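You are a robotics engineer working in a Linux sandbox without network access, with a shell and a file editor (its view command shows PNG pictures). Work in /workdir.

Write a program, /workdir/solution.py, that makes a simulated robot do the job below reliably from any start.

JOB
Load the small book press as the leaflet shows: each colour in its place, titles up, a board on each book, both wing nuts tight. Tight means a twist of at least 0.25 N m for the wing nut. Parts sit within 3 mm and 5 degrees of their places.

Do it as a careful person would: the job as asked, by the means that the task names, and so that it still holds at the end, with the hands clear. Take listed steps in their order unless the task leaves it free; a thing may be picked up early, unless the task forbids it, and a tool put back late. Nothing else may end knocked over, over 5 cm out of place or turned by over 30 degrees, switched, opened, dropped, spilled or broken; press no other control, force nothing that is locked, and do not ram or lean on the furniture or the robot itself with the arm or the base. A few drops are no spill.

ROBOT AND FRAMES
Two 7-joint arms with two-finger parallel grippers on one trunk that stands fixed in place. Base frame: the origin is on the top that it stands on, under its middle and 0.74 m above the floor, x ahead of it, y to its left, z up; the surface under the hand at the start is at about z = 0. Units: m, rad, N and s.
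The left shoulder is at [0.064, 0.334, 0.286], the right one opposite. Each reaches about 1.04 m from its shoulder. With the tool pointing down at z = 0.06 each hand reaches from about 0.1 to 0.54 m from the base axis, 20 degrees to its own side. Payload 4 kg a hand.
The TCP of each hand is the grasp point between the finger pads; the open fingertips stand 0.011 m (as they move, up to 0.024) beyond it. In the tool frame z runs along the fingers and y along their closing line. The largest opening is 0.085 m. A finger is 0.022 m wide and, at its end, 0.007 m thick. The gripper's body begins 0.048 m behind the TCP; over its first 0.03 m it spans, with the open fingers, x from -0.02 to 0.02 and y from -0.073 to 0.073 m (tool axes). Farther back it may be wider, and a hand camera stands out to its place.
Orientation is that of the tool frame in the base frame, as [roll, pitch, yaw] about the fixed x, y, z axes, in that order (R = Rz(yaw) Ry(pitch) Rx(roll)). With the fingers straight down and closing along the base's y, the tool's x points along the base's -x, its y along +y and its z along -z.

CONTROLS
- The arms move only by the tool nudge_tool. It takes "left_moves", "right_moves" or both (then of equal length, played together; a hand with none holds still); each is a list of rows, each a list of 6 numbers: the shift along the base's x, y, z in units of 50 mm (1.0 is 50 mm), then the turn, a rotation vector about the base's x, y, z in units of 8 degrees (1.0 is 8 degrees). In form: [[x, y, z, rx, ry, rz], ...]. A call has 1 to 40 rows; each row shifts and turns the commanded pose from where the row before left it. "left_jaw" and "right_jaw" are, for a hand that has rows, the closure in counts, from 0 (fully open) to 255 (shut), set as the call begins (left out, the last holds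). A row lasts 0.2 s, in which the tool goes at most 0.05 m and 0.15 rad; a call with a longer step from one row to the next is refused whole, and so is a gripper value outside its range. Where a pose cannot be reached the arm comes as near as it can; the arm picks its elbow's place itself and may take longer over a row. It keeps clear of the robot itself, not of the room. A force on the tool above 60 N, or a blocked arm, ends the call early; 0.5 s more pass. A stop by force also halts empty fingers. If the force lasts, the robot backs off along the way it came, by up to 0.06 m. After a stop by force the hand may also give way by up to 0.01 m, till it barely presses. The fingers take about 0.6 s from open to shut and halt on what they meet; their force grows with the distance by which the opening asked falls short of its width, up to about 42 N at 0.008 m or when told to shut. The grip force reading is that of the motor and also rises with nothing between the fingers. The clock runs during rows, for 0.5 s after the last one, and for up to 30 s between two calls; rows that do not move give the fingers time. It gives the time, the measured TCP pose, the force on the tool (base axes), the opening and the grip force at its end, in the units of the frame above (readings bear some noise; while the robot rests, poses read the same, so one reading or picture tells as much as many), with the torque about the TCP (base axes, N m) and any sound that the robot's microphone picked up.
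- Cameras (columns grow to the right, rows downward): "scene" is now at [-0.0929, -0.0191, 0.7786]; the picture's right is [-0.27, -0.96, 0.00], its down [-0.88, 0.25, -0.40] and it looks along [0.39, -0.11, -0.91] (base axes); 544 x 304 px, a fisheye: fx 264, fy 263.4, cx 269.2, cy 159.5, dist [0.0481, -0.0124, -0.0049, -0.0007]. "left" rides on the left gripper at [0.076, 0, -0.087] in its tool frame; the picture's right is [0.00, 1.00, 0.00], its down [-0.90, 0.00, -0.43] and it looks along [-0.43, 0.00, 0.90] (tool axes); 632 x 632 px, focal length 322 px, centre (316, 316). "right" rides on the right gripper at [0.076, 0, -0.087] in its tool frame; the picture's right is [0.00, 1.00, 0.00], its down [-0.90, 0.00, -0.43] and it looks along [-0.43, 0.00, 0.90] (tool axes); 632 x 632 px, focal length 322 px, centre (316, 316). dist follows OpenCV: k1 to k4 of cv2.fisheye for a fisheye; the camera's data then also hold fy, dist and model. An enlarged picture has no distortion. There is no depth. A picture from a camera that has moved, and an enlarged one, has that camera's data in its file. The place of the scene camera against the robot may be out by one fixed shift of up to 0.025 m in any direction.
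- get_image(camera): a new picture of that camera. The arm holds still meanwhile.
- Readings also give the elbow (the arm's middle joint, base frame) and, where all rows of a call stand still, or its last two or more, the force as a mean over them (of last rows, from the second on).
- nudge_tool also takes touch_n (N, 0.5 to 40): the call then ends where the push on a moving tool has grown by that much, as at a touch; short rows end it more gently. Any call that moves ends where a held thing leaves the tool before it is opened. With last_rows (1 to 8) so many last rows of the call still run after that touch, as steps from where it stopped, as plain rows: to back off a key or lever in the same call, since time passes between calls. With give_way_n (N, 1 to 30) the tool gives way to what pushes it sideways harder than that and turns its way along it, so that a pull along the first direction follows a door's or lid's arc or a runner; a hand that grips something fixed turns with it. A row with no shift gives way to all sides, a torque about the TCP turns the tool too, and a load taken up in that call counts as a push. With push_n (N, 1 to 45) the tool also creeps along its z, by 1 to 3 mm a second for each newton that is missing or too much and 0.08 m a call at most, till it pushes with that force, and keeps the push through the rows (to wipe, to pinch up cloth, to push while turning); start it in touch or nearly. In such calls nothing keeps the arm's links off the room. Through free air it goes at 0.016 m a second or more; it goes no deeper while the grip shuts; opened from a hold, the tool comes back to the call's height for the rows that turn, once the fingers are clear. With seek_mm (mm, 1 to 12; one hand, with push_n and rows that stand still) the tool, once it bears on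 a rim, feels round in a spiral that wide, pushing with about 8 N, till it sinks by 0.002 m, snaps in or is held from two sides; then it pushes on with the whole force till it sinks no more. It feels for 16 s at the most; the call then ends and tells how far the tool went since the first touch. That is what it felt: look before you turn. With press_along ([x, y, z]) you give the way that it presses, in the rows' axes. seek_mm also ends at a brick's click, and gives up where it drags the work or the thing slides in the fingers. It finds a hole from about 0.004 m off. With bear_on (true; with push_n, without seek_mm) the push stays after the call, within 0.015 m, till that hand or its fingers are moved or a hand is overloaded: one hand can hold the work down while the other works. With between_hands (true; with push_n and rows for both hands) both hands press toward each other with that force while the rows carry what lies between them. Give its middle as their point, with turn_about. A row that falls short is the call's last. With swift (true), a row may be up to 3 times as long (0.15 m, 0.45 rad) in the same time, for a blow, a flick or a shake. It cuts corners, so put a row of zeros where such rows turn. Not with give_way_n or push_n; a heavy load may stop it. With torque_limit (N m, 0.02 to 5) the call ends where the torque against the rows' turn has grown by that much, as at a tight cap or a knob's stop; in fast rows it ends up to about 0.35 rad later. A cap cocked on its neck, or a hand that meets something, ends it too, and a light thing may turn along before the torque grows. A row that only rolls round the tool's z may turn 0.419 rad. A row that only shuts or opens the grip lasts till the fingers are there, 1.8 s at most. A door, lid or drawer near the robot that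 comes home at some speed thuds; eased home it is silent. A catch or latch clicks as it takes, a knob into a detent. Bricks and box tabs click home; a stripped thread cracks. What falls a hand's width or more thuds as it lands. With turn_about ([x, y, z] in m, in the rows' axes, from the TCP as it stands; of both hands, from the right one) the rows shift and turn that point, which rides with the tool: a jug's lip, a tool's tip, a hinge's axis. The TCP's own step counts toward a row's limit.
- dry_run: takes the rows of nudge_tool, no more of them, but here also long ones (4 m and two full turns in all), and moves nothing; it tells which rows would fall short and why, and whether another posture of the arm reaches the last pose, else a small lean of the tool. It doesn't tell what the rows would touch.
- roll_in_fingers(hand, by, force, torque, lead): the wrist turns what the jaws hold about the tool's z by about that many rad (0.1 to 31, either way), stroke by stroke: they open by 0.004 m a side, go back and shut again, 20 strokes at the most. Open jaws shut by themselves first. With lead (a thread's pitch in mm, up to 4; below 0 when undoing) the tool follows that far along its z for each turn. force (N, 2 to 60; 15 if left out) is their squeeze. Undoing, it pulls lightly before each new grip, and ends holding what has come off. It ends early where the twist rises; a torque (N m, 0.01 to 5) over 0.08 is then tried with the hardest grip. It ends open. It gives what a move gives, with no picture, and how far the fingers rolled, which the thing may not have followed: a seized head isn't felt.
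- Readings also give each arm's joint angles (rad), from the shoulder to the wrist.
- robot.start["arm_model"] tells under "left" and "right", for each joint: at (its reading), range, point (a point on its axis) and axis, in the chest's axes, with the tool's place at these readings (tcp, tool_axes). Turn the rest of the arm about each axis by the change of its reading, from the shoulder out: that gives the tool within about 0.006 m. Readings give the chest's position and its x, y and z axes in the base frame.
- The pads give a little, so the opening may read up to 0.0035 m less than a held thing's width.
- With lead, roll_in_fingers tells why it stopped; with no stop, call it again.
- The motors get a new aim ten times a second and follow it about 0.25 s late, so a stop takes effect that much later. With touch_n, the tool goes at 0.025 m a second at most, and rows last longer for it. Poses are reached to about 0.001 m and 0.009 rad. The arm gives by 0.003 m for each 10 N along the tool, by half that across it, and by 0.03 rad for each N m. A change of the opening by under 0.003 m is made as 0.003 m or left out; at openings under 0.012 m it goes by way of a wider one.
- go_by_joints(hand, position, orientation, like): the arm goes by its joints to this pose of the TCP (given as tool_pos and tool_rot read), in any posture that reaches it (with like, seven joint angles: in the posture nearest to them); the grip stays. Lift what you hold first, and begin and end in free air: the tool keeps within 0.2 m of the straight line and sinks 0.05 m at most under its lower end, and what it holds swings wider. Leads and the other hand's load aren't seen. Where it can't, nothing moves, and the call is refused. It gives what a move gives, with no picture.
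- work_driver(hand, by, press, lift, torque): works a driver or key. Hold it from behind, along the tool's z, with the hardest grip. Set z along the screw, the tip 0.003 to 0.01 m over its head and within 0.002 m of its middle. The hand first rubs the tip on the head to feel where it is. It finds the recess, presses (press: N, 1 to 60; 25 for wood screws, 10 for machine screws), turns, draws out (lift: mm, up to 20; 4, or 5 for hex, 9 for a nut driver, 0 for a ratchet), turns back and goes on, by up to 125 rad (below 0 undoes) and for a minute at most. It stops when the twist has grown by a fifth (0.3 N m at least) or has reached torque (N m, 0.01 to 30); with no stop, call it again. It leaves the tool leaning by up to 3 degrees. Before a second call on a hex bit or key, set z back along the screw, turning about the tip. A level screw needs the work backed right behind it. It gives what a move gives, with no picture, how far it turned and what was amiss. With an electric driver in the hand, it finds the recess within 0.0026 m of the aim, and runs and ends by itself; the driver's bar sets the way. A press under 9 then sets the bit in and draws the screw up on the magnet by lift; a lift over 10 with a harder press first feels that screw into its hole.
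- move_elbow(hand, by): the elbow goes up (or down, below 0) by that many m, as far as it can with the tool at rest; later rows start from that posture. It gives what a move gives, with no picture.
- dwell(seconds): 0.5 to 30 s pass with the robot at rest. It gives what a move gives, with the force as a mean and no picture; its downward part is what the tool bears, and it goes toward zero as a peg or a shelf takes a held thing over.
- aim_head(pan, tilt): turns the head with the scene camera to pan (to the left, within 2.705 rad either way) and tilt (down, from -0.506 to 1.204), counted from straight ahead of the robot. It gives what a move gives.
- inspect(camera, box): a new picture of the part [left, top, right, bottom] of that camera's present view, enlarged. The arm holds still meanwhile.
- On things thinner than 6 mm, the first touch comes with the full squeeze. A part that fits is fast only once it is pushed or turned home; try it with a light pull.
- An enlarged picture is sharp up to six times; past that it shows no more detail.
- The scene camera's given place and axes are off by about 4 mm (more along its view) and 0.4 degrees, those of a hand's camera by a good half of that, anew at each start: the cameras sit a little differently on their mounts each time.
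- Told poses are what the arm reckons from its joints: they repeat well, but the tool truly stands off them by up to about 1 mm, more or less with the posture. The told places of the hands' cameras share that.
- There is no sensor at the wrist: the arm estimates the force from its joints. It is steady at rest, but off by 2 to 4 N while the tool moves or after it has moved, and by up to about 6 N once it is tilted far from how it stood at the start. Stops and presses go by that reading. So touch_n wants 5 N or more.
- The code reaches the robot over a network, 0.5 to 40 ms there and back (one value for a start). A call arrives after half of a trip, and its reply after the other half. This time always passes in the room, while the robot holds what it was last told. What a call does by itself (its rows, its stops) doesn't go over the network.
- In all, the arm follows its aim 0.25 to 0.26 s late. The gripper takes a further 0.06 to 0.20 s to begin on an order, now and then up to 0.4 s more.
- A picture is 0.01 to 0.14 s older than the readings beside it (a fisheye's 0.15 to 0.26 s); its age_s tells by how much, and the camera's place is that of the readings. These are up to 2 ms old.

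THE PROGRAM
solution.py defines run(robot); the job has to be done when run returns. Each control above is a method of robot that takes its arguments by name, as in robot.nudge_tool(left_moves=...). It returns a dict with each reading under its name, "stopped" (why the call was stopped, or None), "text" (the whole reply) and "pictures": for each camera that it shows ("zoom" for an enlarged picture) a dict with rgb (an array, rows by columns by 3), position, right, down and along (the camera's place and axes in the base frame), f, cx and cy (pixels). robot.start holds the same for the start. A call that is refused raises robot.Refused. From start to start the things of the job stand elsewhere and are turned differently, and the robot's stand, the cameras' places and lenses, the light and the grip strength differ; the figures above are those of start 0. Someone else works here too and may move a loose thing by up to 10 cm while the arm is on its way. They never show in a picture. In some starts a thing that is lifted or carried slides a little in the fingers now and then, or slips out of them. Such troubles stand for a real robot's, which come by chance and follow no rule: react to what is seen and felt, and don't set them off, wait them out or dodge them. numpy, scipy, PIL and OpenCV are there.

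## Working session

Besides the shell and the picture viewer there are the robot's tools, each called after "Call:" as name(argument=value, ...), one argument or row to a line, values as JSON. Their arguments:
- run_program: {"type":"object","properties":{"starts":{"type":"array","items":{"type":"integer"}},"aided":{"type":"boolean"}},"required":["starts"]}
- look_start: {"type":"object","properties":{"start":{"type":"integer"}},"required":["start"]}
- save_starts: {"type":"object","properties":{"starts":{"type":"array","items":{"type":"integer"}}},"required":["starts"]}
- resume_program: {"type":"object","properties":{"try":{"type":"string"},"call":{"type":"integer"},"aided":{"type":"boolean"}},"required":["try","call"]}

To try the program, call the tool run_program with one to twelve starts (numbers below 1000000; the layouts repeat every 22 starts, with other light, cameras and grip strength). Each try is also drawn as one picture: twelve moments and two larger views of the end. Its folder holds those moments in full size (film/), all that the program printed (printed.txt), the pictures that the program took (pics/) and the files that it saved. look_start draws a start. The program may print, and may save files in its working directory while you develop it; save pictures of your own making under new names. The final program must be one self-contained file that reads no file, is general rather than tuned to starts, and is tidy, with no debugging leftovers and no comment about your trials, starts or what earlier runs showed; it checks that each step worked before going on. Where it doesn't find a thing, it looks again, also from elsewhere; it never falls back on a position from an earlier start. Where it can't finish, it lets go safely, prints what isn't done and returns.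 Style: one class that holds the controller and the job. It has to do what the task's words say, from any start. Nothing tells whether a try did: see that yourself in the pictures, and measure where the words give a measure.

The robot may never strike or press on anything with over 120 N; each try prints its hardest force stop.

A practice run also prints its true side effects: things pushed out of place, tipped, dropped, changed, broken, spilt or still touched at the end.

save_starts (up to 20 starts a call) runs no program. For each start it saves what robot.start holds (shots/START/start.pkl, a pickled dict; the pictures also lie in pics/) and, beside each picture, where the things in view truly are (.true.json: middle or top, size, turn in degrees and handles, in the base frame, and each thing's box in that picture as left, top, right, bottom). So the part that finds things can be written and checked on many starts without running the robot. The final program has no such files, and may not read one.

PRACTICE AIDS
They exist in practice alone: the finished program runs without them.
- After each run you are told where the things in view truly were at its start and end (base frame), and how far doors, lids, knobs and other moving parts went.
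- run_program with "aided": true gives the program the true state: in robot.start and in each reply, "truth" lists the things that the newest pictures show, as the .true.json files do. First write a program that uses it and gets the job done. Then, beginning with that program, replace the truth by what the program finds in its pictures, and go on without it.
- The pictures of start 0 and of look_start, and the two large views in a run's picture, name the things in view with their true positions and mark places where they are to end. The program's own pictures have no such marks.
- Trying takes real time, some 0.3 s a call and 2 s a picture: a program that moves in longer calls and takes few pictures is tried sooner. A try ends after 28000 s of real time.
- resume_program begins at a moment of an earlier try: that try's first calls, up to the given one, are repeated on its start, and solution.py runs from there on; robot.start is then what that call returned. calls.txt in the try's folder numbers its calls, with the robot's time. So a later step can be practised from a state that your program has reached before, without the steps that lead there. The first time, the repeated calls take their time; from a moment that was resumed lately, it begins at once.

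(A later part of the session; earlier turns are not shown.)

```bash
cd /workdir && wc -l src/*.py && cat src/e_job.py
```

```text
   69 src/a_geom.py
   71 src/b_const.py
  142 src/c_fit.py
  465 src/d_find.py
  160 src/d_grip.py
  878 src/e_job.py
 1785 total


# ---------------------------------------------------------------- the job

class Failed(Exception):
    """A step that did not work; the text says what was wrong."""


def errand_of(hand, name, opening=0.0, width=0.0):
    """What a hand is in the middle of; origin is where it took the part that it holds."""
    return SimpleNamespace(hand=hand, name=name, opening=opening, width=width, origin=None)


def camera_of(picture):
    pose = frame(*picture["position"])
    axes = np.array([picture["right"], picture["down"], picture["along"]])
    pose[:3, :3] = Rotation.from_matrix(axes.T).as_matrix()
    return pose


def in_units(rows):
    """Rows given in m and rad, as the robot takes them."""
    return (np.array(rows) / np.repeat([0.05, 8 * DEG], 3)).tolist()


def without(items, item):
    return [each for each in items if each is not item]


def other_than(hand):
    return next(each for each in HANDS if each != hand)


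class PressLoader:
    """Drives both arms and their cameras through the leaflet's steps."""

    def __init__(self, robot):
        self.robot, self.state = robot, robot.start
        self.lens = robot.start["pictures"]
        self.aim = {hand: self.tool(hand) for hand in HANDS}  # the commanded poses
        self.mount = {hand: inv(self.tool(hand)) @ camera_of(self.lens[hand]) for hand in HANDS}
        self.mend = {hand: np.eye(4) for hand in HANDS}  # how each camera truly sits on its mount
        self.cast = {hand: np.zeros(2, np.float32) for hand in HANDS}
        self.press = {}  # its pose as each arm reckons it
        self.area = None  # the corners of the rectangle in which the press and the parts were found
        self.spots = []  # where a part may be put down, and the room there: the first places and the trays' middles
        self.loose = []  # the parts that have been seen lying about
        self.last_hunt = np.zeros(2)  # where a lost part was last looked for
        self.missed = []  # those that a close look did not bear out
        self.blocked = []  # the grips at which a finger met something
        self.clutter = np.zeros((0, 3))  # points of other things that have been seen to stand near the trays
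        self.todo, self.loaded = list(places()), []
        self.tries = Counter()
        self.errand = None  # what a hand is in the middle of
        self.tight = False  # both nuts have been felt to be so
        self.square = False  # the boards under the beam have been seen in their places
        self.ended = False

    # ------------------------------------------------------------ readings and moves

    def tool(self, hand):
        pose = frame(*self.state[f"{hand}_tool_pos"])
        pose[:3, :3] = Rotation.from_euler("xyz", self.state[f"{hand}_tool_rot"]).as_matrix()
        return pose

    def width(self, hand):
        return self.state[f"{hand}_grip_width"]

    def holds(self, hand, width):
        return width - 4.5 * MM < self.width(hand) < width + 2 * MM

    def roll(self, hand):
        """The wrist's roll, counted on past half a turn."""
        joint = -HANDS[hand] * self.state[f"{hand}_joint angles"][6]
        return joint + wrap(wrist_roll(hand, self.tool(hand)) - joint)

    def winding(self, hand):
        """How far the shoulder has turned away from where the arm points, as it does bit by bit."""
        return abs(HANDS[hand] * self.state[f"{hand}_joint angles"][0] + bearing(hand, self.tool(hand)))

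    def torque(self, hand, rolls=()):
        """The torque about the upright: the present reading, or the mean of those after small rolls."""
        readings = []
        for roll in rolls:
            self.nudge(hand, [[0, 0, 0, 0, 0, roll]])
            readings.append(self.torque(hand))
        return np.mean(readings) if readings else self.state[f"{hand}_wrist_torque"][2]

    def nudge(self, hand, rows, opening=None, **options):
        """Plays rows given in m and rad; tells whether they ran to their end."""
        if opening is not None:
            options[f"{hand}_jaw"] = int(np.clip(round((1 - opening / OPEN) * 255), 0, 255))
        for first in range(0, len(rows), 40):
            batch = np.array(rows[first:first + 40], float)
            self.state = self.robot.nudge_tool(**{f"{hand}_moves": in_units(batch)}, **options)
            if self.state["stopped"]:
                self.aim[hand] = self.tool(hand)
                return False
            for row in batch:
                self.aim[hand] = screw(self.aim[hand][:3, 3] + row[:3], row[3:]) @ screw([0, 0, 0], rotvec(self.aim[hand]))
        return True

    def rows_to(self, hand, goals, stride, swing=0.12):
        """Rows along straight lines through the goals; the wrist turns the way that its range allows."""
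        rows, start = [], self.aim[hand]
        heading = self.roll(hand) + bearing(hand, start)
        for goal in goals:
            turn = wrist_roll(hand, goal) + bearing(hand, goal) - heading
            first, last = lean_and_yaw(start), lean_and_yaw(goal)
            last[2] = first[2] + turn + wrap(last[2] - first[2] - turn)
            shift = goal[:3, 3] - start[:3, 3]
            n = int(max(np.linalg.norm(shift) / stride, np.linalg.norm(last - first) / swing)) + 1
            poses = [screw([0, 0, 0], [x, y, 0]) @ frame(yaw=yaw) for x, y, yaw in np.linspace(first, last, n + 1)]
            rows += [np.r_[shift / n, rotvec(b @ inv(a))] for a, b in zip(poses, poses[1:])] + [np.zeros(6)]
            start, heading = goal, heading + turn
        return rows

    def move(self, hand, *goals, opening=None, stride=0.03):
        """Moves through free air."""
        self.nudge(hand, self.rows_to(hand, goals, stride), opening)
        self.aim[hand] = self.tool(hand)
        error = inv(goals[-1]) @ self.tool(hand)
        if self.state["stopped"] or np.linalg.norm(error[:3, 3]) > 6 * MM or angle_of(error) > 0.06:
            raise Failed(f"the {hand} hand did not get to its aim ({self.state['stopped'] or 'out of reach'})")

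    def lower(self, hand, goal, stride=1 * MM, force=7):
        """Goes down to the goal or to a touch; tells how far above the goal it ended."""
        self.nudge(hand, self.rows_to(hand, [goal], stride), touch_n=force)
        return self.tool(hand)[2, 3] - goal[2, 3]

    def descend(self, hand, goal):
        """Goes over the goal and feels its way down to it."""
        self.move(hand, raised(goal, self.aim[hand][2, 3] - goal[2, 3]))
        if self.lower(hand, goal, 5 * MM, 10) > 3 * MM or self.state["stopped"]:
            raise Failed(f"the {hand} hand was stopped on its way down")

    def travel(self, hand, goal, opening=None):
        """Goes straight up, over everything, and straight down to the goal."""
        up, over = overhead(self.aim[hand]), overhead(goal)
        self.move(hand, up, over, opening=opening)
        if over[2, 3] > goal[2, 3] + 1 * MM:
            self.descend(hand, goal)

    def reaches(self, hand, *goals):
        """Whether the arm could travel to the goals, one after the other."""
        stops = [overhead(self.aim[hand])] + [pose for goal in goals for pose in (overhead(goal), goal, overhead(goal))]
        rows = [row for row in self.rows_to(hand, stops, 0.25, 0.8) if row.any()]
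        try:
            reply = self.robot.dry_run(**{f"{hand}_moves": in_units(rows)})
        except self.robot.Refused:
            return False
        return not any("fall short" in key for key in reply)

    def settle(self, hand, goal, points, within):
        """Corrects the pose until points of the tool's frame are within a distance of their aims."""
        for _ in range(5):
            if np.linalg.norm((carry(self.tool(hand), points) - carry(goal, points))[:, :2], axis=1).max() < within:
                return
            self.aim[hand] = self.tool(hand)
            self.move(hand, goal)

    def spin(self, hand, angle, step, **options):
        """Rolls the tool about its own axis, clockwise as seen from above."""
        n = int(np.ceil(abs(angle) / step))
        row = np.r_[np.zeros(3), self.aim[hand][:3, 2] * angle / n]
        return self.nudge(hand, [row] * n + [np.zeros(6)], **options)

    def jaws(self, hand, opening):
        self.nudge(hand, np.zeros((3, 6)), opening)

    def release(self, hand, opening):
        """Opens the fingers and draws the hand straight up."""
        self.jaws(hand, opening)
        self.move(hand, raised(self.aim[hand], min(LOOK_HEIGHT, max(0, 0.2 - self.aim[hand][2, 3]))), stride=0.02)

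    def berth(self, hand):
        """Where a hand waits: on its own side of the press, over its tray."""
        return frame(0.35, self.press[hand][1, 3] + 0.33 * HANDS[hand], 0.25) @ DOWN

    def park(self, hand):
        """Takes a hand to its berth and unwinds the arm there."""
        goal = self.berth(hand)
        if np.linalg.norm(self.tool(hand) - goal) > 0.05:
            self.travel(hand, goal, OPEN)
        if self.winding(hand) > 0.4:
            heading = HANDS[hand] * bearing(hand, goal)
            with suppress(self.robot.Refused):
                self.state = self.robot.go_by_joints(hand=hand, position=goal[:3, 3].tolist(), orientation=[np.pi, 0, 0],
                                                     like=[-heading, 0.1, 0, 1.95, 0, 1.1, heading])
                self.aim[hand] = self.tool(hand)

    def make_room(self, hand):
        """Readies a hand for work: the other one is out of the way, and its own arm not wound up."""
        self.park(other_than(hand))
        if self.winding(hand) > 1:
            self.park(hand)

    # ------------------------------------------------------------ seeing

    def look(self, hand, points=None):
        """A picture from a hand's camera, enlarged to show the points if there are any."""
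        if points is None:
            picture = self.robot.get_image(camera=hand)["pictures"][hand]
        else:
            lens, side = self.lens[hand], len(self.lens[hand]["rgb"])
            seen = carry(inv(self.tool(hand) @ self.mount[hand] @ self.mend[hand]), points)
            uv = np.clip([lens["cx"], lens["cy"]] + lens["f"] * seen[:, :2] / np.maximum(seen[:, 2:], 0.01), 0, side)
            half = int(np.clip(np.ptp(uv, axis=0).max() / 2 + 12, side / 12 + 1, side / 2))
            u, v = np.clip((uv.min(0) + uv.max(0)) / 2, half, side - half).astype(int).tolist()
            picture = self.robot.inspect(camera=hand, box=[u - half, v - half, u + half, v + half])["pictures"]["zoom"]
        view = SimpleNamespace(image=picture["rgb"].astype(np.float32), camera=camera_of(picture) @ self.mend[hand],
                               f=picture["f"], centre=np.array([picture["cx"], picture["cy"]]) - 0.5,
                               clear=np.ones(picture["rgb"].shape[:2], bool), blurred={}, cast=self.cast[hand])
        for box in hand_corners(round(self.width(hand), 3))[:-2]:
            hide(view, carry(self.tool(hand), box))
        return view

    def look_at(self, hand, name, pose):
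        return self.look(hand, box_of(pose, size_of(name) + [0.02, 0.02, 0]))

    def orbit(self, hand, point, points, rolls=(-2.1, 0, 2.1), aside=0.096):
        """Pictures of the points from several sides, with the camera so far aside from over a point."""
        self.make_room(hand)
        views = []
        for roll in rolls:
            over = pointing_down(hand, [*point[:2], CARRY_HEIGHT], roll)
            self.travel(hand, pointing_down(hand, carry(over, [aside - self.mount[hand][0, 3], 0, 0]), roll), OPEN)
            views.append(self.look(hand, points))
        return views

    def fit_press(self, views, pose, reach=4 * MM):
        return fit(views, pose, press_model(self.loaded), [0.008, 0.008, 0.0007, 0.002, 0.002, 0.06], reach)

    def see_press(self, hand, views):
        """The press's pose as the pictures show it."""
        found = self.fit_press(views, self.press[hand])
        if found.support < SURE:
            raise Failed("the press is not where it was")
        if apart(found.pose @ frame(POST_X), self.press[hand] @ frame(POST_X)) > 1.5 * MM:
            change = level(found.pose) @ inv(self.press[hand])
            self.press = {each: change @ self.press[each] for each in HANDS}
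        return found.pose

    def find_press(self):
        """Looks over the table from several places until the press shows."""
        for hand, y in (("left", 0.05), ("right", -0.15), ("left", 0.3), ("right", -0.4)):
            other = other_than(hand)
            self.travel(other, frame(0.33, np.clip(y + 0.45 * HANDS[other], -0.55, 0.55), 0.31) @ DOWN, OPEN)
            self.travel(hand, frame(0.33, y, 0.31) @ DOWN, OPEN)
            view = self.look(hand)
            for score, pose in search(view, press_stencil(not self.loaded), 0.0, [0.35, y], [0.2, 0.3], 3):
                found = self.fit_press([view], pose, 6 * MM)
                if score > (0.15 if self.loaded else 0.35) and found.support > 0.6:
                    self.press = {each: frame(*found.pose[:2, 3], 0, yaw_of(found.pose)) for each in HANDS}
                    return
        raise Failed("the press is nowhere to be seen")

    def calibrate(self, hand):
        """Finds how the camera sits on the hand, and its colour cast, from the press's paper patches."""
        press = self.press[hand]
        patches = np.vstack([corners(*PATCH * 0.6, BASE[2], x=side * STACK_X) for side in (-1, 1)])
        views = self.orbit(hand, press[:2, 3], carry(press, patches), (-2.1, -0.7, 0.7, 2.1))
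        found = fit(views, press, patches_model, [0.01, 0.01, 0.001, 0.002, 0.002, 0.1], 6 * MM,
                    mount_freedom=[0.002] * 3 + [0.003] * 3)
        if found.support < 0.6:
            raise Failed("the press is not where it was seen")
        self.mend[hand] = self.mend[hand] @ found.mend
        self.press[hand] = level(found.pose)
        paper = grid(np.array([-55, -42, -30, 30, 42, 55]) * MM, np.array([-25, -10, 5]) * MM, BASE[2])
        tints = np.vstack([tint(view, colours_at(view, found.pose, paper)[0]) for view in views])
        self.cast[hand] = (self.cast[hand] + np.median(tints, 0) - PAPER_TINT).astype(np.float32)

    # ------------------------------------------------------------ keeping track of the loose parts

    def missing(self, name):
        return sum(each == name for each, _ in self.todo) - sum(part.name == name for part in self.loose)

    def beyond(self, points):
        """How far points lie outside the area of the work."""
        return np.abs(np.clip(points[..., :2], *self.area) - points[..., :2]).max(-1)

    def believable(self, part):
        """Whether a part could lie there: near the work, not in the press's load, and not where one
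        has been looked for in vain before."""
        middle, press = middle_of(part.name, part.pose), self.press["left"]
        load = [SimpleNamespace(name=name, pose=press @ place) for name, place in self.loaded]
< truncated lines 295-592 >
...ame, held, top)
            goal = press @ top @ inv(held)
            self.move(hand, raised(goal, 8 * MM))
            holes = carry(held, [[side * POST_X * (name == "beam"), 0, 0] for side in (-1, 1)])
            self.settle(hand, raised(goal, 3 * MM), holes, 0.4 * MM)
            if self.lower(hand, raised(goal, -5.5 * MM)) < 2 * MM:
                break
        else:
            raise Failed(f"the {name} does not go over the post")
        if name == "nut":
            depth = 11 * MM - self.lower(hand, raised(goal, -11 * MM), force=6)
            return raised(press @ top, -depth)
        goal = press @ place @ inv(held)
        self.lower(hand, raised(goal, 3 * MM), 3 * MM, 10)
        if self.lower(hand, raised(goal, -2 * MM)) > 8 * MM or not self.holds(hand, self.errand.width):
            raise Failed(f"the {name} did not come down to its place")
        return press @ place

    def press_home(self, hand):
        """Presses the beam onto both stacks with shut fingers, since it may hang tilted on the posts."""
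        name, place = self.loaded[-1]
        top, heading = self.press[hand] @ place @ frame(z=size_of(name)[2]), yaw_of(self.aim[hand])
        self.jaws(hand, 0)
        for side in (-1, 1):
            goal = frame(*carry(top, [side * 55 * MM, 0, fingertip(0)]), heading) @ DOWN
            self.move(hand, raised(goal, 0.04))
            self.lower(hand, raised(goal, 12 * MM), 5 * MM)
            high = self.lower(hand, raised(goal, -2.5 * MM), force=25) - 2.5 * MM
            self.move(hand, raised(goal, 0.04))
            if high > 3 * MM:
                self.todo.insert(0, self.loaded.pop())
                self.loose.append(SimpleNamespace(name=name, pose=self.press[hand] @ place))
                raise Failed("the beam does not lie on both stacks")
        self.travel(hand, overhead(self.aim[hand]), self.errand.opening)

    def stray(self, hand, entry, tolerance):
        """Measures a loaded part from straight above, where the layers under it do not show, and in
        doubt from the sides as well. Tells what is seen of it unless it lies in its place."""
        name, place = entry
        freedom = [0.005, 0.005, 0.001, 0.005, 0.005, 0.1]
        above = [(size_of(each), over) for each, over in self.loaded if each == "beam" and over[2, 3] > place[2, 3]]
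        views, least = [], SURE if name == "collar" else CERTAIN
        for manner in ({"rolls": [wrist_roll(hand, self.aim[hand])], "aside": 0}, {}):
            more = self.orbit(hand, (self.press[hand] @ place)[:2, 3], box_of(self.press[hand], BASE), **manner)
            press = self.see_press(hand, more)
            for view, (size, over) in product(more, above):
                hide(view, box_of(press @ over, size + 2 * MM))
            views += [past_fence(view, press) for view in more]
            starts = shifts_of(press @ place, (3, 4)) if above else shifts_of(press @ place)
            part = measure(views, name, best_fit(views, name, starts, freedom, 3 * MM).pose, freedom, 1 * MM)
            part.place = press @ place
            error = inv(part.place) @ part.pose
            if part.support > least and np.hypot(*error[:2, 3]) < tolerance and angle_of(error) < 3 * DEG:
                return None
            if above and part.support > FULL:
                break
        return part

    def review(self, hand, entry):
        """If a loaded part does not lie in its place, it is to be done again."""
        tolerance = min(1.3 + 0.3 * self.tries[len(self.loaded) - 1], 2.5) if kind_of(entry[0]) in SLABS else 4
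        if part := self.stray(hand, entry, tolerance * MM):
            self.loaded, self.todo = without(self.loaded, entry), [entry] + self.todo
            if part.support > CERTAIN:
                self.loose.append(part)
            else:
                self.hunt(part.name, part.pose[:2, 3])

    def load(self, name, place):
        """Takes a part to its place, or else does what has to be done before it can be."""
        parts = self.locate(name)
        plans = (self.plan(hand, part, [(self.press[hand] @ place @ turned(name, *turn), 0) for turn in ALIKE[kind_of(name)]], True)
                 for part in parts for hand in self.hands_for(part.pose[:2, 3]))
        plan = next(filter(None, plans), None)
        if plan is None:
            self.make_way(parts[0])
            return
        if (held := self.take(plan)) is None:
            return
        hand, placed = plan.hand, inv(self.press[plan.hand]) @ plan.goal
        if kind_of(name) in SLABS:
            self.stack(hand, name, held, placed)
        else:
            pose = self.thread(hand, name, held, placed)
        self.errand.origin = None
        self.loaded.append(self.todo.pop(0))
        if name == "nut":
            self.turn_nut(hand, pose, 3.5 * THREAD_PITCH)
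        else:
            self.release(hand, plan.grip.width + 8 * MM)
            if name == "beam":
                self.press_home(hand)
            self.review(hand, self.loaded[-1])
        self.errand = None

    # ------------------------------------------------------------ the wing nuts

    def see_nut(self, hand, entry):
        """The pose of a nut on its post. Its height shows in where the post's tip stands in its bore."""
        self.make_room(hand)
        seat = self.press[hand] @ entry[1]
        self.travel(hand, pointing_down(hand, [*seat[:2, 3], CARRY_HEIGHT + 0.01], 0.7), PAST_WINGS)
        view = self.look(hand, box_of(seat, np.array([0.052, 0.052, 0.03])))
        nut = nut_on_post(view, seat)
        if nut is None:
            self.loaded, self.todo = without(self.loaded, entry), [entry]
            raise Failed("a wing nut is not on its post")
        return nut

    def reach_nut(self, hand, nut, sense):
        """Brings the open fingers down to both sides of a nut's hub, turned so that their edges will
        stand just behind the wings: the pads alone would slip round the hub under load."""
        self.errand = errand_of(hand, None, PAST_WINGS)
        self.jaws(hand, PAST_WINGS)
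        grip = min((nut @ frame(z=TIP_RISE["nut"] + fingertip(2 * HUB_RADIUS), yaw=yaw - sense * WING_SLACK) @ DOWN
                    for yaw in (0, np.pi)), key=lambda grip: abs(wrist_roll(hand, grip) - sense * 0.8))
        self.descend(hand, grip)
        self.settle(hand, grip, np.zeros((1, 3)), 0.4 * MM)

    def wind_nut(self, hand, sink):
        """Turns a nut stroke by stroke until it has sunk so far (or risen, below 0) or resists, and keeps hold of it."""
        sense, angle, free = np.sign(sink), abs(sink) / THREAD_PITCH * 2 * np.pi, True
        while angle > 0.05 and free:
            if sense * self.roll(hand) < -1.2:
                self.jaws(hand, PAST_WINGS)
                self.spin(hand, -sense * np.pi, 0.4)
            self.jaws(hand, 0)
            if not self.holds(hand, 2 * HUB_RADIUS):
                raise Failed("the wing nut is not in the fingers")
            stroke = min(angle, sense * self.roll(hand) + np.pi / 2)
            self.nudge(hand, [[0, 0, -sense * THREAD_PITCH * stroke / (2 * np.pi), 0, 0, 0]])
            free = self.spin(hand, sense * stroke, 0.2, torque_limit=TWIST_AIM if sense > 0 else 3 * TWIST_AIM)
            angle -= stroke

    def leave_nut(self, hand):
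        self.jaws(hand, PAST_WINGS)
        self.move(hand, overhead(self.aim[hand]), stride=0.02)

    def turn_nut(self, hand, nut, sink):
        self.reach_nut(hand, nut, np.sign(sink))
        self.wind_nut(hand, sink)
        self.leave_nut(hand)

    def pull_tight(self, hand, nut, sink):
        """Turns a nut until it resists and then on in short steps; tells the twist that it holds."""
        self.reach_nut(hand, nut, 1)
        idle = self.torque(hand, [0.03, -0.03] * 3)  # the reading is off anew after each move
        self.wind_nut(hand, sink)
        for _ in range(5):
            if (twist := self.torque(hand) - idle) < TWIST_TIGHT + 0.1:
                self.spin(hand, 0.06 if twist < TWIST_TIGHT / 2 else 0.03, 0.06)
        twist = np.mean([self.torque(hand), self.torque(hand, [0])]) - idle
        self.leave_nut(hand)
        return twist

    def tighten(self, hand):
        """Tightens the nuts by turns so that the beam stays level, and does not linger over it:
        the layers tend to wander while a hand works on a beam that bears on them askew."""
        tight_in_a_row = 0
        for visit in range(16):
            entry = self.loaded[visit % 2 - 2]
            nut = self.see_nut(hand, entry)
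            gap = nut[2, 3] - (self.press[hand] @ entry[1])[2, 3]
            if visit >= len(NUT_GAPS):
                tight_in_a_row = tight_in_a_row + 1 if self.pull_tight(hand, nut, max(gap, 0) + THREAD_PITCH) > TWIST_TIGHT else 0
            elif gap > NUT_GAPS[visit]:
                self.turn_nut(hand, nut, gap - NUT_GAPS[visit])
            if tight_in_a_row == 2:
                self.tight, self.errand = True, None
                return
        raise Failed("the wing nuts do not come tight")

    def set_right(self, hand, board):
        """Takes a board by its ends, astride the eased beam, lifts it off its book and lays it in its place."""
        length = SIZE["board"][1]
        grip = min((frame(z=TIP_RISE["board"] + fingertip(length), yaw=yaw) @ DOWN for yaw in (0, np.pi)),
                   key=lambda grip: strain(hand, board.place @ grip))
        take, goal = level(board.pose) @ grip, level(board.place) @ grip
        take[2, 3] = goal[2, 3]
        points = corners(*SIZE["board"][:2] / 2, 0)
        self.errand = errand_of(hand, None, OPEN)
        self.travel(hand, take, OPEN)
        self.settle(hand, take, points, 0.6 * MM)
        self.jaws(hand, length - 10 * MM)
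        if not self.holds(hand, length):
            raise Failed("the board is not in the fingers")
        self.move(hand, raised(take, 1 * MM), raised(goal, 1 * MM), stride=1 * MM)
        self.settle(hand, raised(goal, 1 * MM), points, 0.6 * MM)
        self.lower(hand, goal)
        self.release(hand, OPEN)
        self.errand = None

    def close(self):
        """Tightens the nuts and checks the boards under the beam. If one has wandered, the nuts are eased for it."""
        nuts, boards = self.loaded[-2:], [entry for entry in self.loaded if entry[0] == "board"][-2:]
        hand = min(HANDS, key=lambda hand: max(abs(np.linalg.norm(from_shoulder(hand, self.press[hand] @ place @ DOWN)) - 0.45)
                                               for _, place in nuts))
        if not self.tight:
            self.tighten(hand)
        strays = [board for entry in boards if (board := self.stray(hand, entry, 2.5 * MM))]
        self.square = not strays
        self.ended = self.tries["easing"] == 3 or not any(board.support > CERTAIN for board in strays)
        if self.ended:
            return
        print("Setback: a board under the beam is out of its place.")
        self.tight = False
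        self.tries["easing"] += 1
        for entry, turns in zip(nuts * 2, (0.4, 2, 1.6)):
            self.turn_nut(hand, self.see_nut(hand, entry), -turns * THREAD_PITCH)
        for entry in boards * 2:
            if (board := self.stray(hand, entry, 1.3 * MM)) and board.support > CERTAIN:
                self.set_right(hand, board)

    # ------------------------------------------------------------ the whole job

    def prepare(self):
        self.find_press()
        for hand in HANDS:
            self.calibrate(hand)
        self.survey(dict(self.todo))
        grouped = [part.pose for part in self.loose if sum(apart(part.pose, each.pose) < 0.13 for each in self.loose) > 1]
        points = np.array(grouped + [self.berth(hand) for hand in HANDS])[:, :2, 3]
        self.area = points.min(0), points.max(0)
        self.loose = list(filter(self.believable, self.loose))
        self.spots = [(part.pose, size_of(part.name)) for part in self.loose]
        for hand in HANDS:
            if tray := [box_of(*spot) for spot in self.spots if self.hands_for(spot[0][:2, 3])[0] == hand]:
                low, high = np.min(tray, (0, 1)), np.max(tray, (0, 1))
                self.spots.append((frame(*(low + high)[:2] / 2, TRAY_FLOOR), high - low + 0.03))

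    def let_go(self):
        """Puts back what a hand still holds, and draws the hand up; tells where a part may be now."""
        hand, origin = self.errand.hand, self.errand.origin
        if origin is not None and self.holds(hand, self.errand.width):
            self.put_down(hand, origin)
        self.release(hand, self.errand.opening)
        return carry(self.tool(hand), [0, 0, 0.03])

    def recover(self):
        """After a setback or a rearranging: lets go, looks where the part has got to, and checks the press and its load."""
        point = self.let_go()
        errand, self.errand = self.errand, None
        if errand.name and self.missing(errand.name) > 0:
            self.hunt(errand.name, point)
        press = self.press[errand.hand]
        views = self.orbit(errand.hand, press[:2, 3], box_of(press, np.r_[BASE[:2], POST_TOP]))
        try:
            self.see_press(errand.hand, views)
        except Failed:
            self.find_press()
        for entry in [entry for entry in self.loaded[-3:] if self.uppermost(entry)]:
            self.review(errand.hand, entry)

    def uppermost(self, entry):
        name, place = entry
        return (kind_of(name) in SLABS and not self.covered(name, self.press["left"] @ place)
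                and not any(over[2, 3] > place[2, 3] and over[0, 3] * place[0, 3] >= 0 for _, over in self.loaded))

    def work(self):
        while not self.ended:
            step = len(self.loaded) if self.spots else "start"
            self.tries[step] += 1
            try:
                if self.errand:
                    self.recover()
                elif not self.spots:
                    self.prepare()
                elif self.todo:
                    self.load(*self.todo[0])
                else:
                    self.close()
            except (Failed, self.robot.Refused) as failure:
                print(f"Setback: {failure}.")
                self.tries[step] += 4 * (self.errand is None)
            self.ended |= self.tries[step] > 24

    def run(self):
        self.work()
        try:
            if self.errand:
                self.let_go()
            for hand in self.press:
                self.park(hand)
        except (Failed, self.robot.Refused) as failure:
            print(f"The hands are not parked: {failure}.")
        if self.square:
            print("The press is loaded and both wing nuts are tight.")
        elif self.tight:
            print("Not done: the wing nuts are tight, but the boards under the beam were not seen in their places.")
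        else:
            print("Not done: " + "".join(f"load the {name}, " for name, _ in self.todo) + "tighten the wing nuts.")


def run(robot):
    PressLoader(robot).run()
```

```bash
cd /workdir && cat src/b_const.py src/d_grip.py
```

```text
# ---------------------------------------------------------------- the press and its parts
# A part's frame has its origin under its middle. The press's x runs from post to post and its
# y points to the fence; a book's y points to the head of its title.

BASE = np.array([240, 110, 22]) * MM
FENCE = np.array([150, 8, 30]) * MM
FENCE_Y = 43 * MM
PATCH = np.array([56.2, 76.2]) * MM
STACK_X = 42 * MM
POST_X, POST_TOP, POST_RADIUS, TIP_RADIUS = 102 * MM, 132 * MM, 4 * MM, 3 * MM
THREAD_PITCH, NUT_SEAT = 1.25 * MM, 118 * MM
HUB_RADIUS, HUB_HEIGHT = 10.4 * MM, 12 * MM
WING = np.array([[10.3, 4.3], [17.9, 7.1], [23.4, 17.1], [19.8, 24.6], [12.2, 23.2], [7.1, 12.0]]) * MM
WING_HALF = 2.2 * MM  # half of a wing's thickness
SIZE = {"book": np.array([52, 72, 14]) * MM, "board": np.array([56, 74, 9]) * MM,
        "beam": np.array([236, 34, 18]) * MM, "collar": np.array([24, 24, 9]) * MM,
        "nut": np.array([47, 20.8, 24.6]) * MM}

# The leaflet's layers from the bottom up, left and right as seen with the fence at the back.
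LAYERS = [("red", "blue"), ("board", "board"), ("green", "yellow"), ("board", "board"),
          ("purple", "black"), ("board", "board")]
BOOKS = ("red", "blue", "green", "yellow", "purple", "black")
SLABS = ("book", "board")

# Colours as log(red / green) and log(blue / green), and how far glare or shade may scale them.
TINTS = {"red": (1.2, 0.0, 0.4, 1.4), "blue": (-0.62, 0.66, 0.4, 1.6),
         "green": (-0.95, -0.58, 0.4, 1.4), "yellow": (0.2, -1.25, 0.45, 1.6),
         "purple": (0.52, 0.88, 0.35, 1.4), "black": (-0.03, 0.12, 0.0, 1.6),
         "board": (0.14, -0.27, 0.55, 1.7), "beam": (0.46, -0.28, 0.45, 1.6),
         "collar": (0.04, -0.05, 0.0, 2.0), "nut": (0.27, -1.0, 0.5, 1.8),
         "base": (-0.36, -0.18, 0.3, 1.6), "fence": (0.31, -0.5, 0.5, 1.8)}
PAPER_TINT = np.array([0.04, -0.1])

# The turns (roll, pitch and yaw, in degrees) after which a part fits its place as before.
ALIKE = {"book": [(0, 0, 0)], "nut": [(0, 0, yaw) for yaw in range(0, 360, 30)],
         "collar": list(product((0, 180), [0], range(0, 360, 30))),
         "board": list(product((0, 180), [0], (0, 180))), "beam": list(product((0, 180), [0], (0, 180)))}

# The rolls and pitches at which a part that has fallen is looked for.
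SLAB_RESTS = [(0, 0), (25, 0), (55, 0), (90, 0), (0, 25), (0, 55), (0, 90)]
RESTS = {"book": SLAB_RESTS, "board": SLAB_RESTS, "beam": [(0, 0), (30, 0), (90, 0)],
         "collar": [(0, 0), (30, 0), (90, 0)],
         "nut": [(0, 0), (30, 0), (0, 30), (90, -14), (90, 0), (90, 14), (125, 0)]}

TRAY_FLOOR = 3 * MM  # about where the loose parts lie
TRAY_RIM = 14 * MM  # a height that the trays' rims do not reach
TRAY_MARGIN = 42 * MM  # about how far the trays reach beyond the middles of the parts in them
PRINTED = 0.09  # the contrast from which fine strokes count as print
SURE = 0.5  # the share of its edges and colour from which a thing counts as seen
FULL = 0.94  # the share of its edges from which no other pose can fit a thing better
CERTAIN = 0.67  # the share of its edges that a close look must bear out before a part is reached for

NUT_GAPS = [0.7 * MM, -0.1 * MM, -0.4 * MM]  # over their seats, to which the nuts are run down by turns
TWIST_AIM = 0.75  # N m at which turning a nut ends
TWIST_TIGHT = 0.45  # N m that it must then hold: the 0.25 asked for, and a margin for the reading's error

# ---------------------------------------------------------------- the robot

HANDS = {"left": 1, "right": -1}
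SHOULDER = np.array([0.062, 0.333, 0.286])
WRIST_BACK = 0.3095  # from the TCP to the wrist's bend
WRIST_RANGE = (0.252, 0.722)  # from the shoulder to the wrist's bend
HAND_ROOM = 0.2  # between the axes of the two hands
OPEN = 85 * MM
PAST_WINGS = 58 * MM  # an opening at which the fingers turn clear of a nut
WING_SLACK = 0.5  # nearly as far as the shut fingers can turn round a nut's hub before they meet its wings
CARRY_HEIGHT = 0.19  # of the TCP: what it holds then clears the posts
LOOK_HEIGHT = 0.07  # above a grip, for a close look
TIP_RISE = {"book": 2.5 * MM, "board": 1.8 * MM, "beam": 4 * MM, "collar": 1.5 * MM, "nut": 2.5 * MM}
NO_WAY = 10  # the cost from which a grip is of no use


# ---------------------------------------------------------------- the hand's shape, and grips

def fingertip(width):
    """How far the fingertips stand beyond the TCP at an opening."""
    link = 57.15 * MM
    return np.sqrt(link ** 2 - (width / 2 - 5 * MM) ** 2) - 32.1 * MM


def hand_boxes(width):
    """The gripper as boxes in the tool's frame; its body and its camera come last."""
    h, t = width / 2 / MM, fingertip(width) / MM
    finger = [([-11, h, t - 39], [11, h + 7.5, t]), ([-8, h + 7, t - 39], [8, h + 13, t - 12]),
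              ([-13.5, h + 1, t - 66], [13.5, h + 27, t - 38]),
              ([-19.5, h - 3, t - 75], [19.5, h + 15, t - 43]),
              ([-13.5, 20, -100], [13.5, 54 + 0.45 * h, -48])]
    boxes = finger + [([a[0], -b[1], a[2]], [b[0], -a[1], b[2]]) for a, b in finger]
    boxes += [([-19, -25, -80], [19, 25, -53]), ([-38, -45, -340], [38, 45, -78]),
              ([38, -26, -135], [104, 26, -74])]
    return np.array(boxes) * MM


@lru_cache(None)
def hand_corners(width):
    return np.array([list(product(*box.T)) for box in hand_boxes(width)])


def hide(view, points):
    """Marks what lies behind a convex body as out of sight."""
    uv = pixels(view, carry(inv(view.camera), points))
    hidden = np.zeros(view.clear.shape, np.uint8)
    cv2.fillConvexPoly(hidden, cv2.convexHull(np.clip(uv, -2e4, 2e4).astype(np.int32)), 1)
    view.clear = view.clear & (cv2.dilate(hidden, np.ones((7, 7), np.uint8)) == 0)


def past_fence(view, press):
    """A view of the press's load, of which the fence hides some from a camera behind it."""
    if carry(inv(press), view.camera[:3, 3])[1] > FENCE_Y:
        hide(view, box_of(press @ frame(0, FENCE_Y, BASE[2]), FENCE))
    return view


def clearance(tool, width, points):
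    """How near the hand comes to any of the points."""
    points = carry(inv(tool), points)
    points = points[(np.abs(points[:, 1]) < 0.09) & (np.abs(points[:, 0] - 0.03) < 0.09), None]
    boxes = hand_boxes(width)
    outside = np.maximum(np.maximum(boxes[:, 0] - points, points - boxes[:, 1]), 0)
    return np.linalg.norm(outside, axis=-1).min(initial=0.02)


def grip_at(tips, width, awkward, exact=False):
    """A way to hold a part, given by the pose of the fingertips' ends in its frame: the tool's pose,
    the width, how awkward it is, and whether the part can be put into the press with it."""
    return SimpleNamespace(pose=tips @ frame(z=fingertip(width)) @ DOWN, width=width, awkward=awkward, exact=exact)


def side_grips(kind):
    """The grips on a part's sides, from above or from below."""
    x, y, z = SIZE[kind]
    spans = {"collar": [(yaw, x) for yaw in range(0, 180, 30)], "beam": [(0, y)], "nut": [(0, y)]}.get(kind, [(90, x), (0, y)])
    offsets = (0, -10, 10, -20, 20) if kind in SLABS else (8, 20) if kind == "beam" else (0,)  # a beam's hole stays in view
    leans = (0, -8, 8, -15, 15, -22, 22, -33, 33, -45, 45, -90, 90)
    for (yaw, width), end, offset, lean, shallow, roll in product(spans, (0, 180), offsets, leans, (0, 2), (0, 180)):
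        slant, steep = np.sin(lean * DEG), abs(lean) > 25
        rise = z / 2 if abs(lean) == 90 else TIP_RISE[kind] + (shallow + 11 * abs(slant)) * MM
        tips = turned(kind, roll) @ frame(yaw=(yaw + end) * DEG) @ screw([(offset - 10 * slant * steep) * MM, 0, rise], [0, lean * DEG, 0])
        awkward = abs(offset) / 40 + min(abs(lean) / 15, 1) ** 2 + abs(lean) / 90 + shallow + 2 * (width != spans[0][1])
        yield grip_at(tips, width, awkward, lean == 0 if kind == "nut" else not steep)


def face_grips(kind):
    """The grips on the faces of a part that stands on an edge."""
    for yaw, roll in product(range(0, 360, 30 if kind == "collar" else 180 if kind == "beam" else 90), (90, -90)):
        x, y, z = SIZE[kind]
        edge = (x if yaw % 180 else y) / 2
        yield grip_at(screw([0, 0, z / 2], [0, 0, yaw * DEG]) @ screw([0, 0, 0], [roll * DEG, 0, 0]) @ frame(z=edge - 11 * MM), z, 2)


def wing_grips():
    """The grips across the tips of a nut's wings, from any side, at which the pads cover both tips well."""
    reach, height = WING[2]
    for end, skew, lean, aside, depth in product((90, 270), (0, -7, 7, -14, 14), range(0, 360, 15), (0, -4, 4), (4, 6, 7.5, 9)):
        axes = frame(z=height, yaw=(end + skew) * DEG) @ screw([0, 0, 0], [0, lean * DEG, 0])
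        off_x, _, off_z = np.abs(carry(inv(axes), [reach, np.sign(skew) * WING_HALF, height])) / MM
        cover = min(11 - abs(aside) - off_x, depth - off_z - abs(skew) / 10)
        if cover > 3.9:
            yield grip_at(axes @ frame(aside * MM, 0, -depth * MM), 2 * reach, 4 + abs(skew) / 30 - cover / 3)


def one_wing_grips():
    """The grips on the edges of one wing, with a finger between the two, for a nut that lies in a tight spot."""
    inner, outer = WING[4:6].mean(0), WING[1:3].mean(0)
    (x, z), (out, up), width = (inner + outer) / 2, outer - inner, np.linalg.norm(outer - inner)
    hub = cloud(np.eye(4), np.array([2 * HUB_RADIUS, 2 * HUB_RADIUS, HUB_HEIGHT]), 2 * MM)
    for side, end, lean, aside, depth in product((0, 180), (90, 270), range(-105, 106, 15), (0, -4, 4, -7, 7), (4, 6)):
        wing = frame(yaw=side * DEG) @ screw([x, 0, z], [0, np.arctan2(-up, out), 0])
        axes = wing @ frame(yaw=end * DEG) @ screw([0, 0, 0], [0, lean * DEG, 0])
        grip = grip_at(axes @ frame(aside * MM, 0, -depth * MM), width, 6 - depth / 3)
        if clearance(grip.pose, width, hub) > 1 * MM:
            yield grip


@lru_cache(None)
def grips(kind):
    return [*side_grips(kind), *([*wing_grips(), *one_wing_grips()] if kind == "nut" else face_grips(kind))]


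def crowding(tool, width, floor, points):
    """What a grip costs for coming near the points, or near the floor that the part rests on."""
    if carry(tool, hand_corners(width))[..., 2].min() < floor + 1 * MM:
        return NO_WAY
    points = points[points[:, 2] > floor + 4 * MM]
    gap = min(clearance(tool, opening, points) for opening in (width, width + 10 * MM))
    return 4 * max(0, 1 - gap / (6 * MM)) ** 2 + NO_WAY * (gap < 1.5 * MM)


def overhead(tool):
    """A pose, raised if it is lower than things are carried."""
    return raised(tool, max(0, CARRY_HEIGHT - tool[2, 3]))


def lean_and_yaw(tool):
    """How a tool leans about the base's x and y from pointing down, and how it is turned before that."""
    lean = np.cross([0, 0, -1], tool[:3, 2]) / np.sinc(tilt_of(tool @ DOWN) / np.pi)
    return np.r_[lean[:2], yaw_of(screw([0, 0, 0], -lean) @ tool)]


def from_shoulder(hand, tool):
    """Where the wrist's bend is from the shoulder."""
    return carry(tool, [0, 0, -WRIST_BACK]) - SHOULDER * [1, HANDS[hand], 1]


def bearing(hand, tool):
    x, y, _ = from_shoulder(hand, tool)
    return np.arctan2(y, x)


def wrist_roll(hand, tool):
    return wrap(yaw_of(tool) - bearing(hand, tool))


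def strain(hand, tool):
    """About 0 for a pose that the arm takes with ease, and over NO_WAY for one that it cannot take."""
    reach = np.linalg.norm(from_shoulder(hand, tool))
    spare = min(reach - WRIST_RANGE[0], WRIST_RANGE[1] - reach)
    roll, lean = abs(wrist_roll(hand, tool)), tilt_of(tool @ DOWN)
    if spare < 0 or roll > 2.85 or lean > 58 * DEG:
        return 2 * NO_WAY
    return max(0, 1 - spare / 0.02) ** 2 + (roll / 2.6) ** 6 + (lean / (50 * DEG)) ** 4


def pointing_down(hand, point, roll):
    """The tool's pose at a point with a given roll of the wrist, moved into the arm's reach if need be."""
    tool = frame(*point) @ DOWN
    x, y, z = from_shoulder(hand, tool)
    least, most = np.sqrt(np.maximum((WRIST_RANGE + np.array([0.02, -0.02])) ** 2 - z ** 2, 0))
    shift = np.array([x, y]) * (np.clip(np.hypot(x, y), least, most) / np.hypot(x, y) - 1)
    return frame(*shift) @ frame(*point, bearing(hand, tool) + roll) @ DOWN
```

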